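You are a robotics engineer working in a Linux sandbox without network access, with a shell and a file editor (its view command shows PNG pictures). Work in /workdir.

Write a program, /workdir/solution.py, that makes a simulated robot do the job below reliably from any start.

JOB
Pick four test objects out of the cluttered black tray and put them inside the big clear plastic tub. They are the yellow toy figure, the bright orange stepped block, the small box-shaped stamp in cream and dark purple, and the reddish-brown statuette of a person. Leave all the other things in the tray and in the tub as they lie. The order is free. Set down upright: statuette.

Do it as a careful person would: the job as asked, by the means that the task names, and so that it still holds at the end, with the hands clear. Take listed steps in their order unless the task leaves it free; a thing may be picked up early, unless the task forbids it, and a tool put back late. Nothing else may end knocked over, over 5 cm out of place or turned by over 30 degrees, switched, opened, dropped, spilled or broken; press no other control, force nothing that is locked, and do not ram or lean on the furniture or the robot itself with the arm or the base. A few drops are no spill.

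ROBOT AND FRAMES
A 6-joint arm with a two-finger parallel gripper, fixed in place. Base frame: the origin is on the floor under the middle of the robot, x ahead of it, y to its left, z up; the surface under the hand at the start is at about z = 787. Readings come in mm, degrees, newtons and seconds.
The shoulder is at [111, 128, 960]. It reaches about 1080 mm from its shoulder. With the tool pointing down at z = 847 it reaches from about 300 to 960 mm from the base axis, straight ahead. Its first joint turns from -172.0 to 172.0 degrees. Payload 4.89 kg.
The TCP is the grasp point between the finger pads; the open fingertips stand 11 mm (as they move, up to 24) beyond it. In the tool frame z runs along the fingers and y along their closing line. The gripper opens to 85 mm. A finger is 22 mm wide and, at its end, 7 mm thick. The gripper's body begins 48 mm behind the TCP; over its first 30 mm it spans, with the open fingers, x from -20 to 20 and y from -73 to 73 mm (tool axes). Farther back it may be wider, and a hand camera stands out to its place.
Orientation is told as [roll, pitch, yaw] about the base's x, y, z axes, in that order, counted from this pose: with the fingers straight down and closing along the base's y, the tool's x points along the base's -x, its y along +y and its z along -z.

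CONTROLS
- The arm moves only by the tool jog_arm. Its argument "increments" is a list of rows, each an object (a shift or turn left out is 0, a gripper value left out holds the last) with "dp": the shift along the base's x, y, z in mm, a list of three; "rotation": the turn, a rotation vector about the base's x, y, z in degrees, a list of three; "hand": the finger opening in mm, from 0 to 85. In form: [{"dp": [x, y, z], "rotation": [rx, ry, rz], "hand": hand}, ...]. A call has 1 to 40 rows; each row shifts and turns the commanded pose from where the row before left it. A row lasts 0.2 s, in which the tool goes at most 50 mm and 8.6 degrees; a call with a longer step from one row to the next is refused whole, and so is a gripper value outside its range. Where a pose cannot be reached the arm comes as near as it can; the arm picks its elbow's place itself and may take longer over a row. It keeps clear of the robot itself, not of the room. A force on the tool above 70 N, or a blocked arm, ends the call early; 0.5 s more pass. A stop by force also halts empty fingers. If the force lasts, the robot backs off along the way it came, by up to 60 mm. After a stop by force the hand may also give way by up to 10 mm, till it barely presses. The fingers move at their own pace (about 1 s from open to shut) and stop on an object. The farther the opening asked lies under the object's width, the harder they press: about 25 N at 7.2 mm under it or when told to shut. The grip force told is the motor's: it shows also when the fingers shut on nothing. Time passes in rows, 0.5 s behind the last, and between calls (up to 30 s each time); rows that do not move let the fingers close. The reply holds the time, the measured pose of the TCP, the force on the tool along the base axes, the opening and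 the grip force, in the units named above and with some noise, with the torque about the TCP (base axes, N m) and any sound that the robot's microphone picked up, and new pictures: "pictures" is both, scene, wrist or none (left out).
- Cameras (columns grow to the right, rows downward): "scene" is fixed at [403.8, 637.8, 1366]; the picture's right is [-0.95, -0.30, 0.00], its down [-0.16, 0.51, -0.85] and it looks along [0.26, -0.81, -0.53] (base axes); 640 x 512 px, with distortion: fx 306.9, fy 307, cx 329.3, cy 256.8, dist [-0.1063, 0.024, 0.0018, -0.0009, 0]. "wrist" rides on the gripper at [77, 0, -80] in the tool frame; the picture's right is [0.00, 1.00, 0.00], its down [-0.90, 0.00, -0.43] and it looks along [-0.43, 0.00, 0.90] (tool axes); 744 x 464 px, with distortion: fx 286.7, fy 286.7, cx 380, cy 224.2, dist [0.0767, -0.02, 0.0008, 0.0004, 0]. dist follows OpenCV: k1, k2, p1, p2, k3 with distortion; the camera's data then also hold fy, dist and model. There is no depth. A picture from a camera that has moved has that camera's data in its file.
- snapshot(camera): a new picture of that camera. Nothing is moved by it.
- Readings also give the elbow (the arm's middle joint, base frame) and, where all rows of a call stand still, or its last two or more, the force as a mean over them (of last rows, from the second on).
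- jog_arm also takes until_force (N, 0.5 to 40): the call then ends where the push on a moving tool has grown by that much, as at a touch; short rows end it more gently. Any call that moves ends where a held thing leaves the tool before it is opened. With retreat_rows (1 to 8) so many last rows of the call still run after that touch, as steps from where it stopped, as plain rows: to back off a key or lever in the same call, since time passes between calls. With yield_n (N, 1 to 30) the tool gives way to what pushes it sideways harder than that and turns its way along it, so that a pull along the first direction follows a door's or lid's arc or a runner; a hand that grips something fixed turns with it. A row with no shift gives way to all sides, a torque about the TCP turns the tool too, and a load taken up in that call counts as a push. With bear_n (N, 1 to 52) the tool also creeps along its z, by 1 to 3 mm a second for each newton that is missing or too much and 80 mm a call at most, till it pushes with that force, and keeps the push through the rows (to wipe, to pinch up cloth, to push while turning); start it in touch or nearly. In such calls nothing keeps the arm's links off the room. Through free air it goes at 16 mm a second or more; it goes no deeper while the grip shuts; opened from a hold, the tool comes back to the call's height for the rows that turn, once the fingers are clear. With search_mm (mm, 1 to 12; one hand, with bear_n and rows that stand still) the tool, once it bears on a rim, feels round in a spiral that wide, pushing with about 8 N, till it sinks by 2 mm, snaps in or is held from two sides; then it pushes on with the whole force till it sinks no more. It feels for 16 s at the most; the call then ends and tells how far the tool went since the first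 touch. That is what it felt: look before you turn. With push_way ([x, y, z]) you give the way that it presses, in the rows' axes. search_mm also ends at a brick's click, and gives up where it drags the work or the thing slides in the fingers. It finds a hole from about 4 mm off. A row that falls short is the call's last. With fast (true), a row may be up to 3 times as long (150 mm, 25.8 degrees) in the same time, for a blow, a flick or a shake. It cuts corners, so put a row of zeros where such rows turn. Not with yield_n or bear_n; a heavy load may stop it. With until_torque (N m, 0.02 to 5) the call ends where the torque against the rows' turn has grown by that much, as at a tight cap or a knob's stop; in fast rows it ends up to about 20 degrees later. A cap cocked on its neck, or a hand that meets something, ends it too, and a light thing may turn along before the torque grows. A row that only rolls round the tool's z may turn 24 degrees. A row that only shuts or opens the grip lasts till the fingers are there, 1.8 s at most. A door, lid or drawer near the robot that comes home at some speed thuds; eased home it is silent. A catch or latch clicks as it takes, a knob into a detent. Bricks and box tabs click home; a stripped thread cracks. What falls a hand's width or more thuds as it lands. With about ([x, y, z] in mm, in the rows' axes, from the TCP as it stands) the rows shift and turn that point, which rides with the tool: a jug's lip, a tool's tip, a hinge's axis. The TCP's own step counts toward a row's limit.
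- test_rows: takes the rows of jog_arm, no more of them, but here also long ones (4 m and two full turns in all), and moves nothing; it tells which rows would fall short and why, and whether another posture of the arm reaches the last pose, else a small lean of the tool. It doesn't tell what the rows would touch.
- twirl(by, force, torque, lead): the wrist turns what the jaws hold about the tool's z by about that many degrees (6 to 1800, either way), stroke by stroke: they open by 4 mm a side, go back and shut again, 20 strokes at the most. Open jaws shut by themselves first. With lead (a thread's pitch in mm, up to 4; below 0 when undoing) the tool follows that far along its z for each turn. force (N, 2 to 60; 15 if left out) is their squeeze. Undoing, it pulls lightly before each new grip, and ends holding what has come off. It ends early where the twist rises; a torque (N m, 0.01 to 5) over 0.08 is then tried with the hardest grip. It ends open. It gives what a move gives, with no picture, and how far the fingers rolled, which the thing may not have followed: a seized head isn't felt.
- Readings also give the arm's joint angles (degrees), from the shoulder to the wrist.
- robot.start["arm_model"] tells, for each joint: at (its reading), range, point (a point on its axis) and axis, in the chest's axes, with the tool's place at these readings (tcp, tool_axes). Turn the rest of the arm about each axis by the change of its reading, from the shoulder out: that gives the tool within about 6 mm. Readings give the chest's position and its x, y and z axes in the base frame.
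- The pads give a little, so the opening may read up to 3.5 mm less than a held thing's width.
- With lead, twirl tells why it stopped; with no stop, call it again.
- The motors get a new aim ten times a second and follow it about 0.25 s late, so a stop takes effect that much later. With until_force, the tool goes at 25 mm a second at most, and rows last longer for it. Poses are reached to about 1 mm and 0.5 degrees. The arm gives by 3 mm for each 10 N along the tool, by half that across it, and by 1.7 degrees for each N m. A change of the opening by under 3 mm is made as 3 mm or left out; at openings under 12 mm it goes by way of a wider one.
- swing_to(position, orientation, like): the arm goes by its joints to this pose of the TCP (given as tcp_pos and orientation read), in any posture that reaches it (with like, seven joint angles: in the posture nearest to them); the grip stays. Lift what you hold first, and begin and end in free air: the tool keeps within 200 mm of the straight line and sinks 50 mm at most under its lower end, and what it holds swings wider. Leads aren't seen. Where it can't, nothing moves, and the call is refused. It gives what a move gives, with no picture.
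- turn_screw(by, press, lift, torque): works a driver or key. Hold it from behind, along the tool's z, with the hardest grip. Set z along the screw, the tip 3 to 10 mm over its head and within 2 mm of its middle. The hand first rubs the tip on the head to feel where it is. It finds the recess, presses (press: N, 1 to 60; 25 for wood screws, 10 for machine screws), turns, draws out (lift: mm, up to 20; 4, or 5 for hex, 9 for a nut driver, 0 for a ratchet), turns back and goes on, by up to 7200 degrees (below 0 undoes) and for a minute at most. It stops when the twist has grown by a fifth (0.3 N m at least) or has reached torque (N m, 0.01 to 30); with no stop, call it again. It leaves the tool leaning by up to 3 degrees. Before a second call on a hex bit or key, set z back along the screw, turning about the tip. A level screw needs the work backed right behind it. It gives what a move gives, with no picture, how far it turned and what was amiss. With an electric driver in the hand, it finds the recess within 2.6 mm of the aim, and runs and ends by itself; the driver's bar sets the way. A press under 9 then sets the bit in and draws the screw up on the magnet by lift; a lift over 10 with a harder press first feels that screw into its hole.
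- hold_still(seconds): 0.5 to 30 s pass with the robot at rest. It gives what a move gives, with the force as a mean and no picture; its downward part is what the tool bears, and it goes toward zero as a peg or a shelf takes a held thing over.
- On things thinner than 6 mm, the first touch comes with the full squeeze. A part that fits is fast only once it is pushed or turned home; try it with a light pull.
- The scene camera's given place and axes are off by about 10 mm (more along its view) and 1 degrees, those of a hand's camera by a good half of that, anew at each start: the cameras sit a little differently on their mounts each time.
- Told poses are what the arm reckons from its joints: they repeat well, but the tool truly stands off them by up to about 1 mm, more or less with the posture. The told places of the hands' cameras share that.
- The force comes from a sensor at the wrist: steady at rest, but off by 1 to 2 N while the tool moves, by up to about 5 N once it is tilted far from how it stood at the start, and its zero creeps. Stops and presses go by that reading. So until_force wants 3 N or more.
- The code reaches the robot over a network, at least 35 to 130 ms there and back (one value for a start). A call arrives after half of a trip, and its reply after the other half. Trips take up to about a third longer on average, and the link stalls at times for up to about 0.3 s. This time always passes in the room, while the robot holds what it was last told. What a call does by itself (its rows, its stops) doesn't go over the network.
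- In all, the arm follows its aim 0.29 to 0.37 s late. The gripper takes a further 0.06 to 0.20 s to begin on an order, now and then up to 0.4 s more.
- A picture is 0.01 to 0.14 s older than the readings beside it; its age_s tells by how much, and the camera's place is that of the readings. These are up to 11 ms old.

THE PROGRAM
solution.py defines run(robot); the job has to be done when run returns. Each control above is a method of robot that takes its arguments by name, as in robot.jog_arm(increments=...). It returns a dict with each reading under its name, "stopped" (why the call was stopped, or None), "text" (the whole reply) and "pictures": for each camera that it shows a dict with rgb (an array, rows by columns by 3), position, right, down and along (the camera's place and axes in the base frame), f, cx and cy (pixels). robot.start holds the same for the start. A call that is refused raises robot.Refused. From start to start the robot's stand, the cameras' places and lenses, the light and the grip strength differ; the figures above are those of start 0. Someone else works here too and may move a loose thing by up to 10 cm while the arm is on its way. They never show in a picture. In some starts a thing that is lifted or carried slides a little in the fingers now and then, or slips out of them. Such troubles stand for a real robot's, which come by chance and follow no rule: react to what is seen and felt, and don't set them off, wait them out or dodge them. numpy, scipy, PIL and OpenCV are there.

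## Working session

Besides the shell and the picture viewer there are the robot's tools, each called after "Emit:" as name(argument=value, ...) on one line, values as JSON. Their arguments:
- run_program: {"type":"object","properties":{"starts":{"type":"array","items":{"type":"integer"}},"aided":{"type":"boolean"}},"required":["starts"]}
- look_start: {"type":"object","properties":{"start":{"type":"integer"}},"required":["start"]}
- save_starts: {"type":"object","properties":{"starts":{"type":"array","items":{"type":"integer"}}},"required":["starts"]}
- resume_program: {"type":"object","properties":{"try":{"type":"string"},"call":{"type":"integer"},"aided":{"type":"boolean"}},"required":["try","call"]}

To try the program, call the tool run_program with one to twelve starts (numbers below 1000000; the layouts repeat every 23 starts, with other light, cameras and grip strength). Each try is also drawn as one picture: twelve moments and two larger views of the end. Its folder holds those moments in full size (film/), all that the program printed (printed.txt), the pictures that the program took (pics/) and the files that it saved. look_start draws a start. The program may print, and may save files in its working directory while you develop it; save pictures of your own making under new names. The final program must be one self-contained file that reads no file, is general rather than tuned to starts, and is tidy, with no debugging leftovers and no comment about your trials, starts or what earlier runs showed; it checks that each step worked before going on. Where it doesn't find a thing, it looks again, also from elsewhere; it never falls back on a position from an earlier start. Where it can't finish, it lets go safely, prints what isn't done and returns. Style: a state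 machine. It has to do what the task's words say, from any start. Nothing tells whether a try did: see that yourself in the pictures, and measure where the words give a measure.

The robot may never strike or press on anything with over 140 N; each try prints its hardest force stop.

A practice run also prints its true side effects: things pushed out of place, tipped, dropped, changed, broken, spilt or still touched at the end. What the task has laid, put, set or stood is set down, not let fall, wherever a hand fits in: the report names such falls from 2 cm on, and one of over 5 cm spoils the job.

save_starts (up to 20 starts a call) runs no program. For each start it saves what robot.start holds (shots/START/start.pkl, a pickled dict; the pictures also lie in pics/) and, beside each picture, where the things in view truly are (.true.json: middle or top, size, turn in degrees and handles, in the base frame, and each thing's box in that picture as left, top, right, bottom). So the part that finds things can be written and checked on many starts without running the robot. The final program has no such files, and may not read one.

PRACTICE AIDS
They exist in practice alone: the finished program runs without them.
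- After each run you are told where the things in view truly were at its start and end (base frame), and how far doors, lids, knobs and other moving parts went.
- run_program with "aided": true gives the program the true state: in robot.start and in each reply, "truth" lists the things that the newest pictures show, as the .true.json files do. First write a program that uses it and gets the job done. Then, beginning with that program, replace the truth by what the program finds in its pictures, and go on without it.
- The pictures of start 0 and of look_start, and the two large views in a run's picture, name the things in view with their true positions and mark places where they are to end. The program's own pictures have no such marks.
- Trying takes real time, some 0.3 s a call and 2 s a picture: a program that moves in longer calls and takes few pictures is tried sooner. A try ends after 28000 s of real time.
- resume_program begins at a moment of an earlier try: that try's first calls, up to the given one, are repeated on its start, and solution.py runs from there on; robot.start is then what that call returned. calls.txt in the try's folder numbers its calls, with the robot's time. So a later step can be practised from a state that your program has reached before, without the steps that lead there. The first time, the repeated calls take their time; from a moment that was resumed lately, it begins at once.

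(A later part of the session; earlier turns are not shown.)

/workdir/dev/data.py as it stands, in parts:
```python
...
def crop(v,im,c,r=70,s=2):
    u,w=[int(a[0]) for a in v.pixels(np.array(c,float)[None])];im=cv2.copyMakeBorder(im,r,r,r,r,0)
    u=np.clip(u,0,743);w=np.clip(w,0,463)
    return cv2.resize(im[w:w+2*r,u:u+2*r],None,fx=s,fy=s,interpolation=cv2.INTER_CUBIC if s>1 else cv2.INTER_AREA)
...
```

View /tmp/sheet_1015.png

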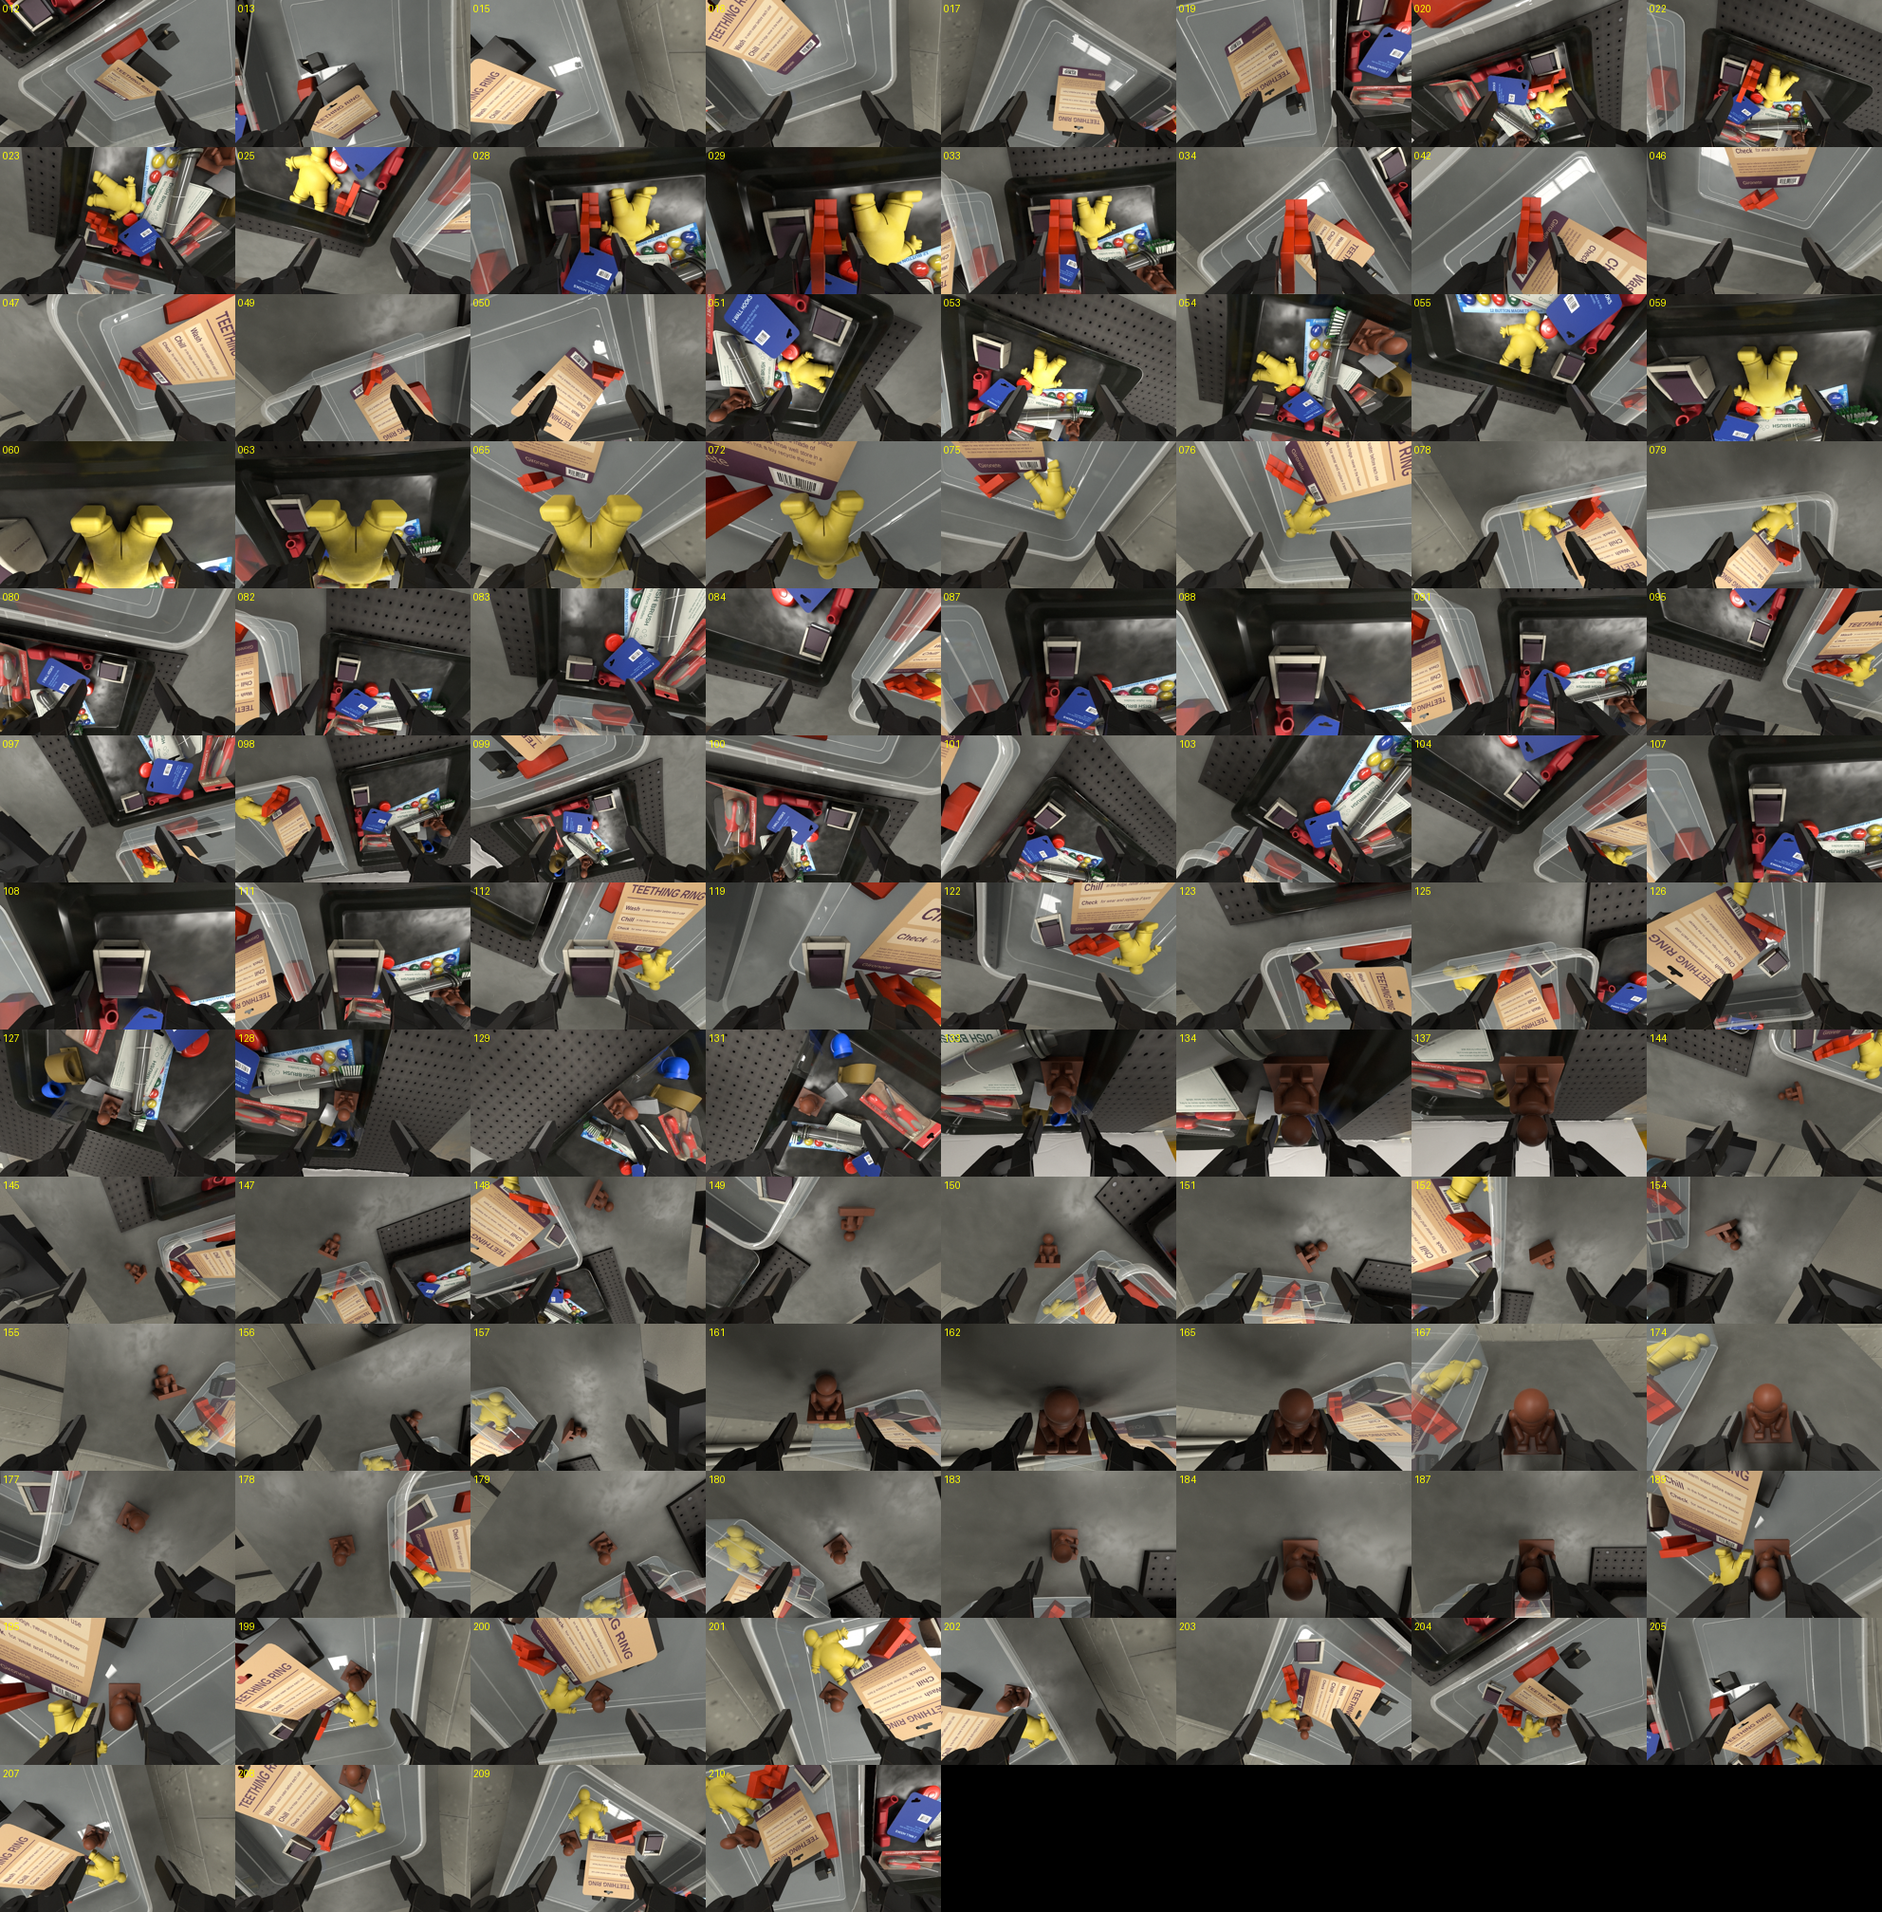

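View /tmp/sheet_1017.png

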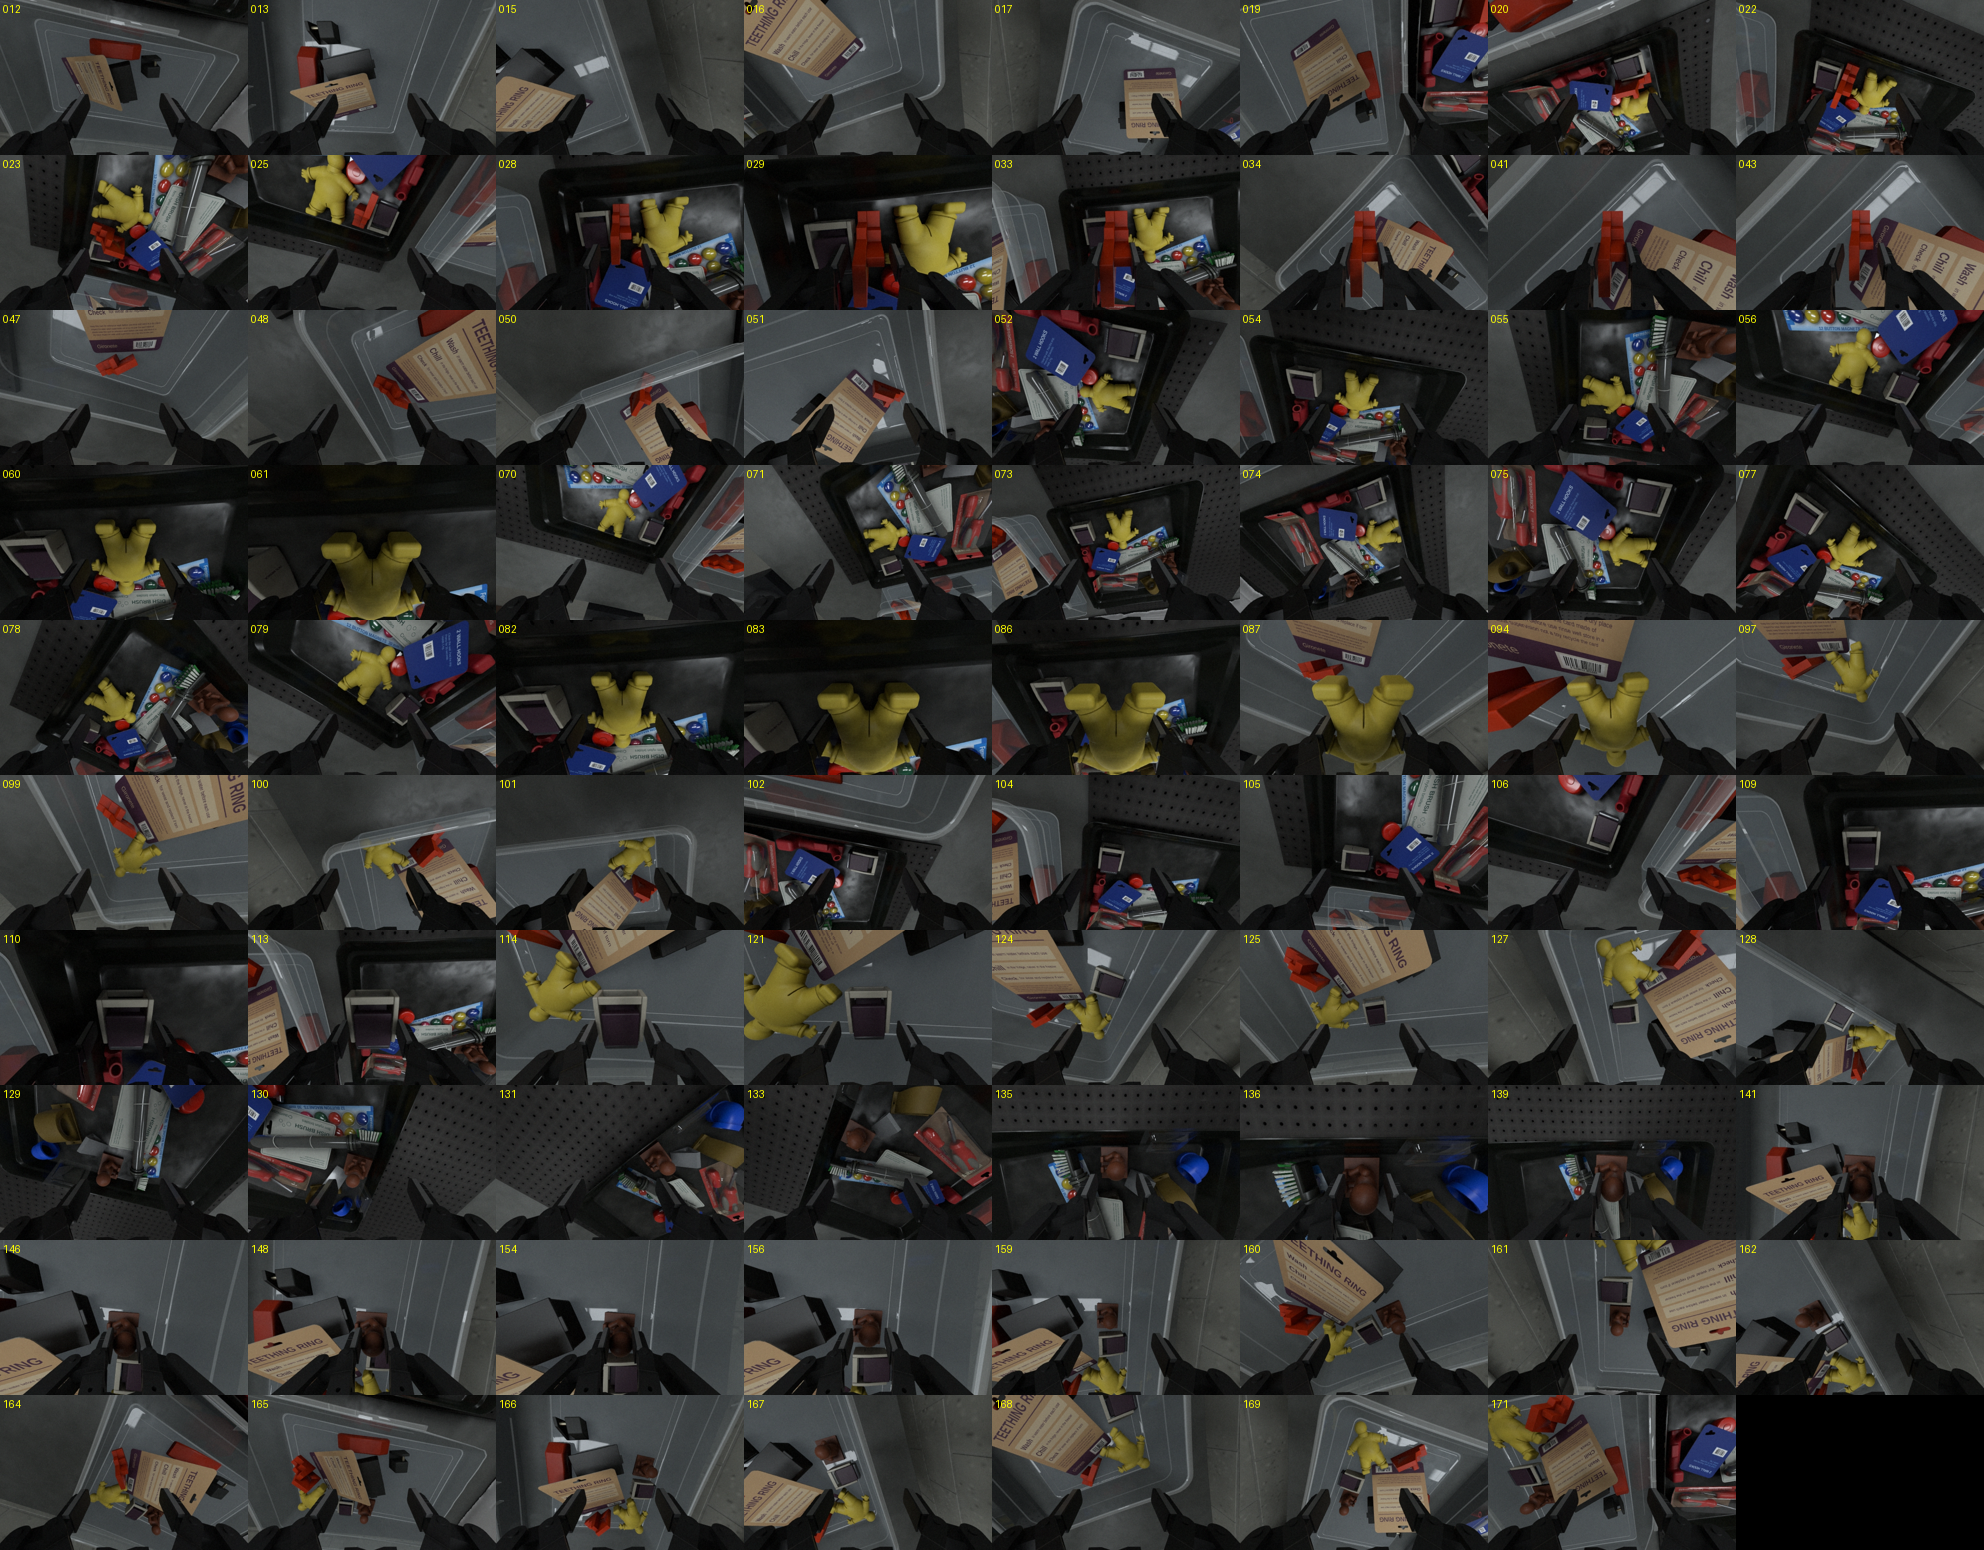

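View /tmp/sheet_1019.png

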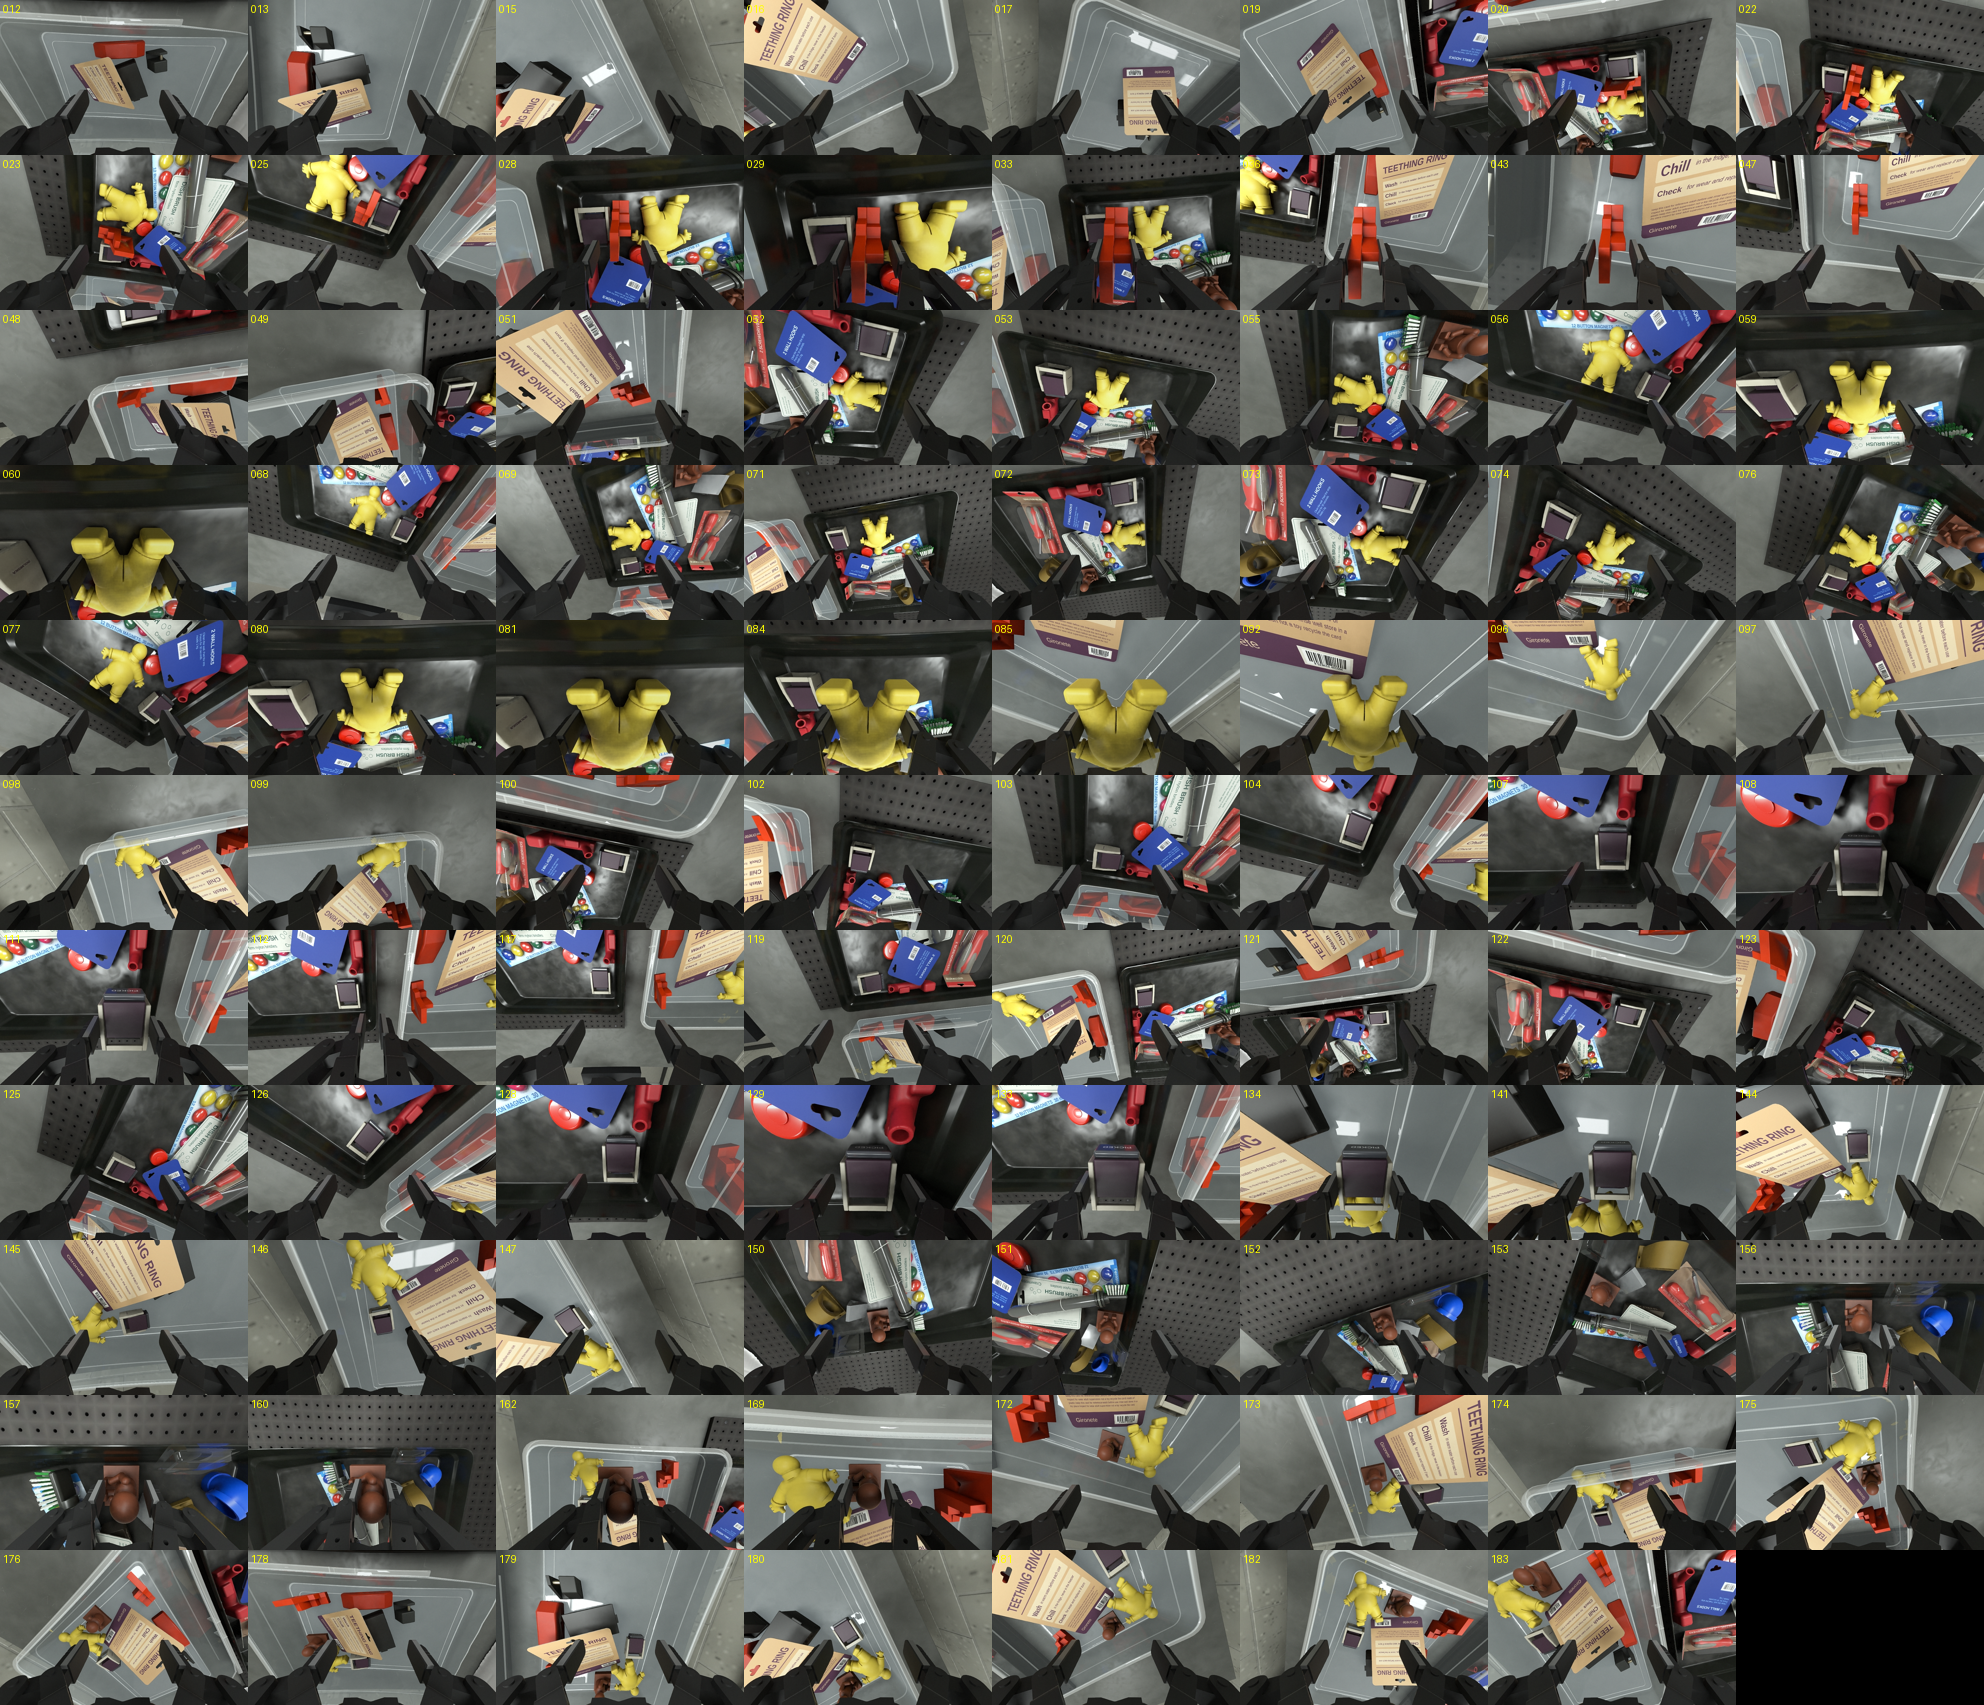

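View /tmp/sheet_1018.png

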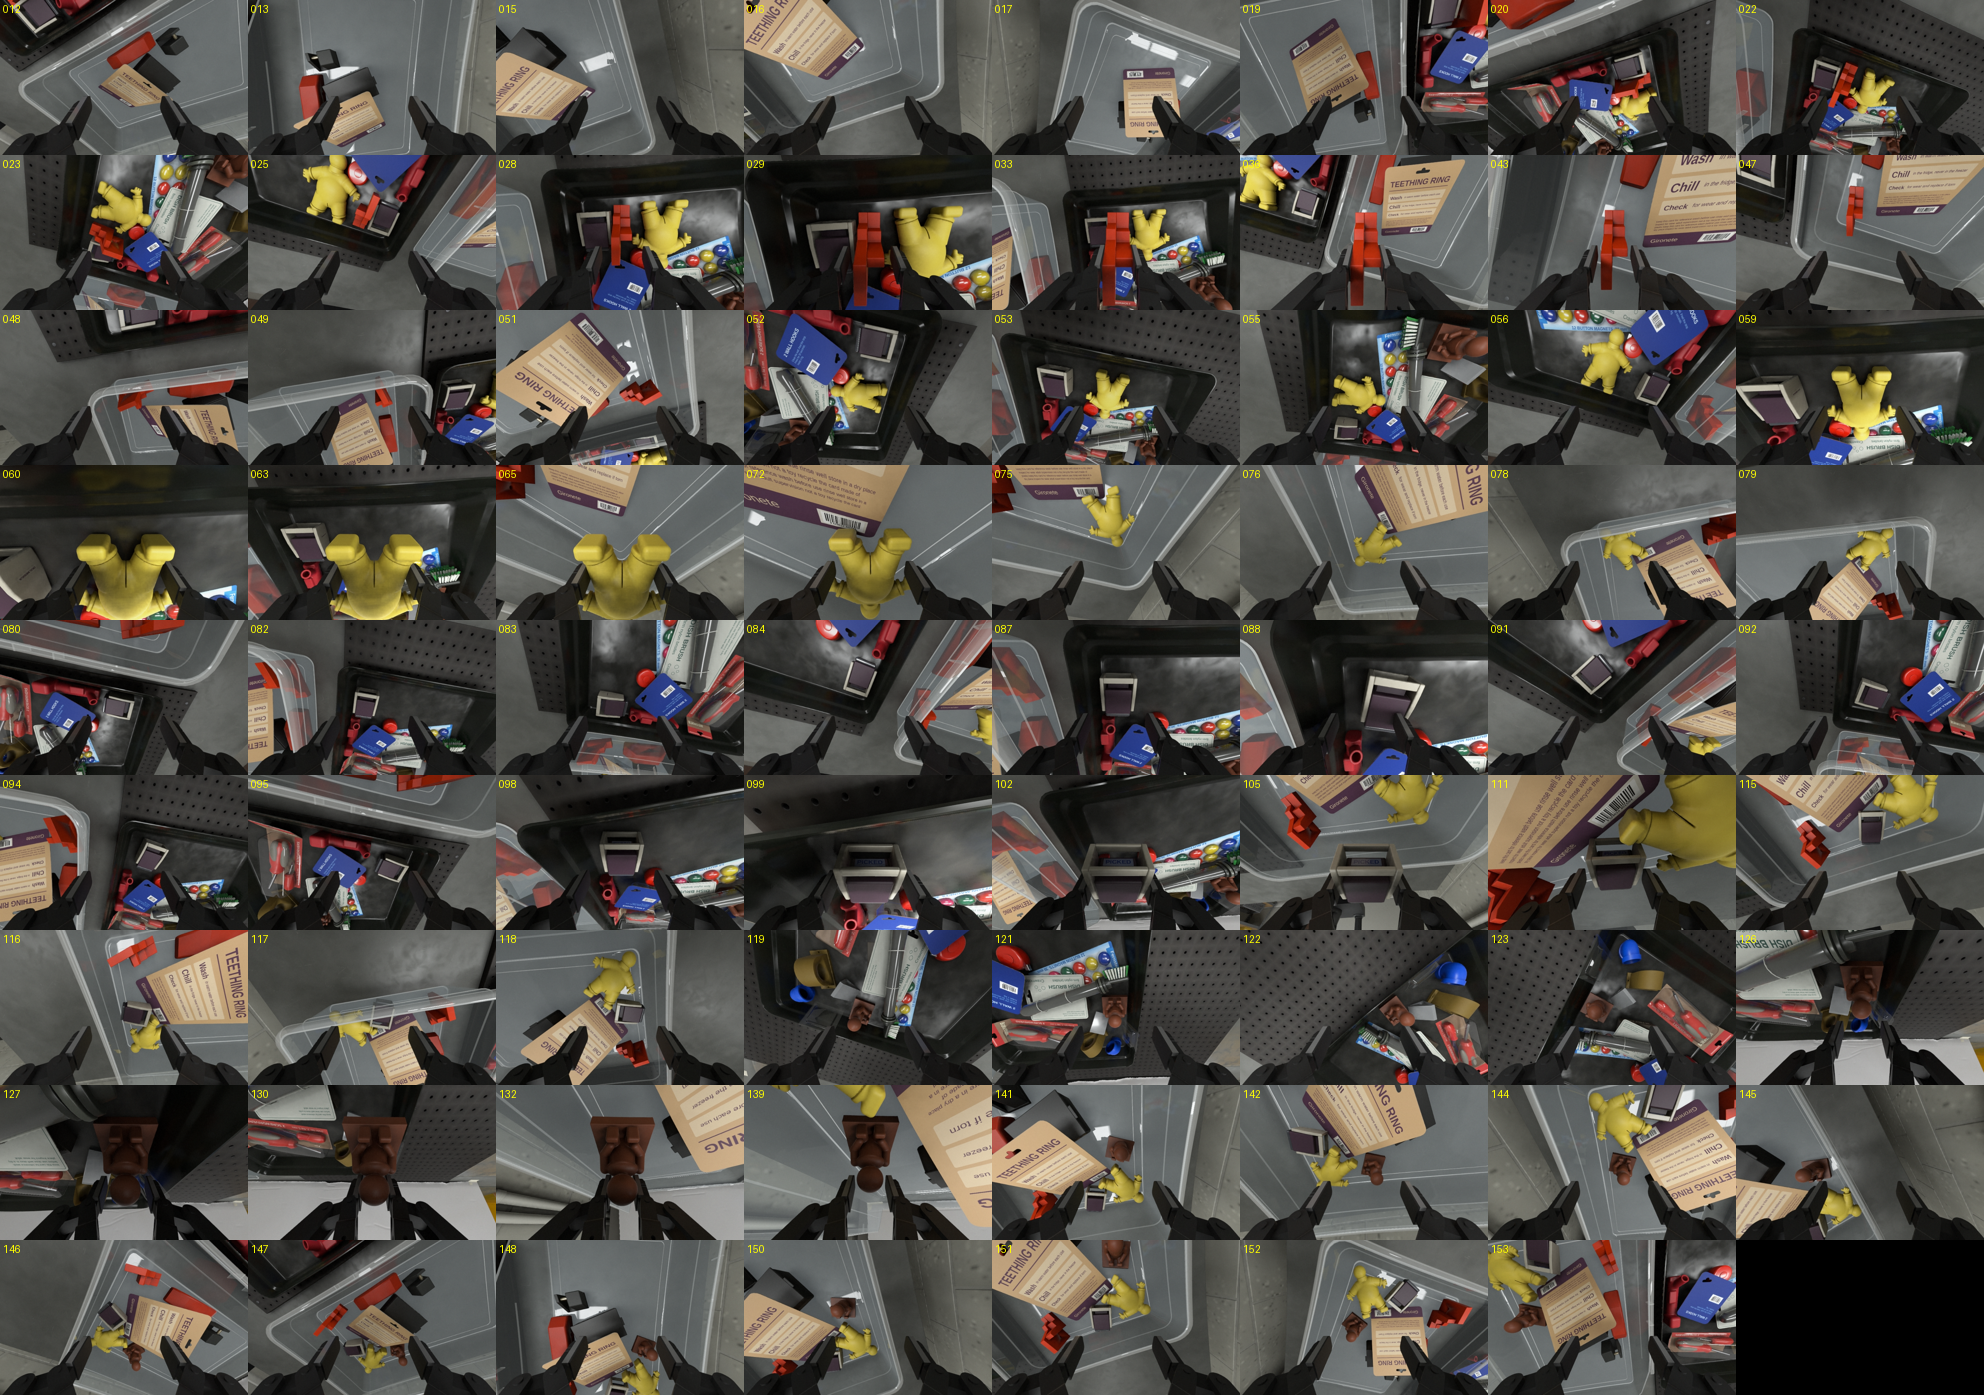

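```bash
cd /workdir; python3 - <<'EOF'
from PIL import Image, ImageDraw
import glob
runs = sorted(glob.glob('runs/033_start10*')) + sorted(glob.glob('runs/034_start10*'))
W, H, C = 480, 300, 4
S = Image.new('RGB', (W*C, H*4)); d = ImageDraw.Draw(S)
for i, r in enumerate(runs):
    im = Image.open(r + '/film.png').crop((640, 600, 1280, 1000)).resize((W, H))
    S.paste(im, (i % C * W, i // C * H)); d.text((i % C * W + 4, i // C * H + 4), r[-4:], fill=(0, 255, 0))
S.save('/tmp/ends.png')
S = Image.new('RGB', (744*2, 464))
for i, k in enumerate(['087', '088']):
    S.paste(Image.open(f'runs/034_start1018/pics/{k}_wrist.png'), (744*i, 0))
S.save('/tmp/s1018.png')
EOF
sed -n 64,78p runs/034_start1018/calls.txt; ls runs/034_start1018/pics | sed -n 1,400p | grep -E '^0(8[5-9]|9[0-2])'; for r in runs/033_start10* runs/034_start10*; do echo $r $(wc -l < $r/calls.txt) $(md5sum < $r/solution.py | cut -c1-8) $(wc -c < $r/printed.txt); done
```

```text
64 264.2 s jog_arm
65 274.4 s jog_arm
66 275.9 s jog_arm
67 279.4 s jog_arm
68 281.3 s jog_arm
69 282.3 s jog_arm
70 287.6 s jog_arm
71 290.8 s jog_arm
72 294.8 s jog_arm
73 298.8 s jog_arm
74 307.6 s jog_arm
75 309.3 s jog_arm
76 313.0 s jog_arm
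77 315.2 s jog_arm
78 316.5 s jog_arm
087_wrist.json
087_wrist.png
088_wrist.json
088_wrist.png
091_wrist.json
091_wrist.png
092_wrist.json
092_wrist.png
runs/033_start1008 115 2446d466 0
runs/033_start1009 115 2446d466 0
runs/033_start1010 117 2446d466 0
runs/033_start1011 114 2446d466 0
runs/033_start1012 176 2446d466 0
runs/033_start1013 117 2446d466 0
runs/033_start1014 116 2446d466 0
runs/034_start1015 175 2446d466 0
runs/034_start1016 115 2446d466 0
runs/034_start1017 140 2446d466 0
runs/034_start1018 124 2446d466 0
runs/034_start1019 152 2446d466 0
runs/034_start1020 115 2446d466 0
runs/034_start1021 119 2446d466 0
```

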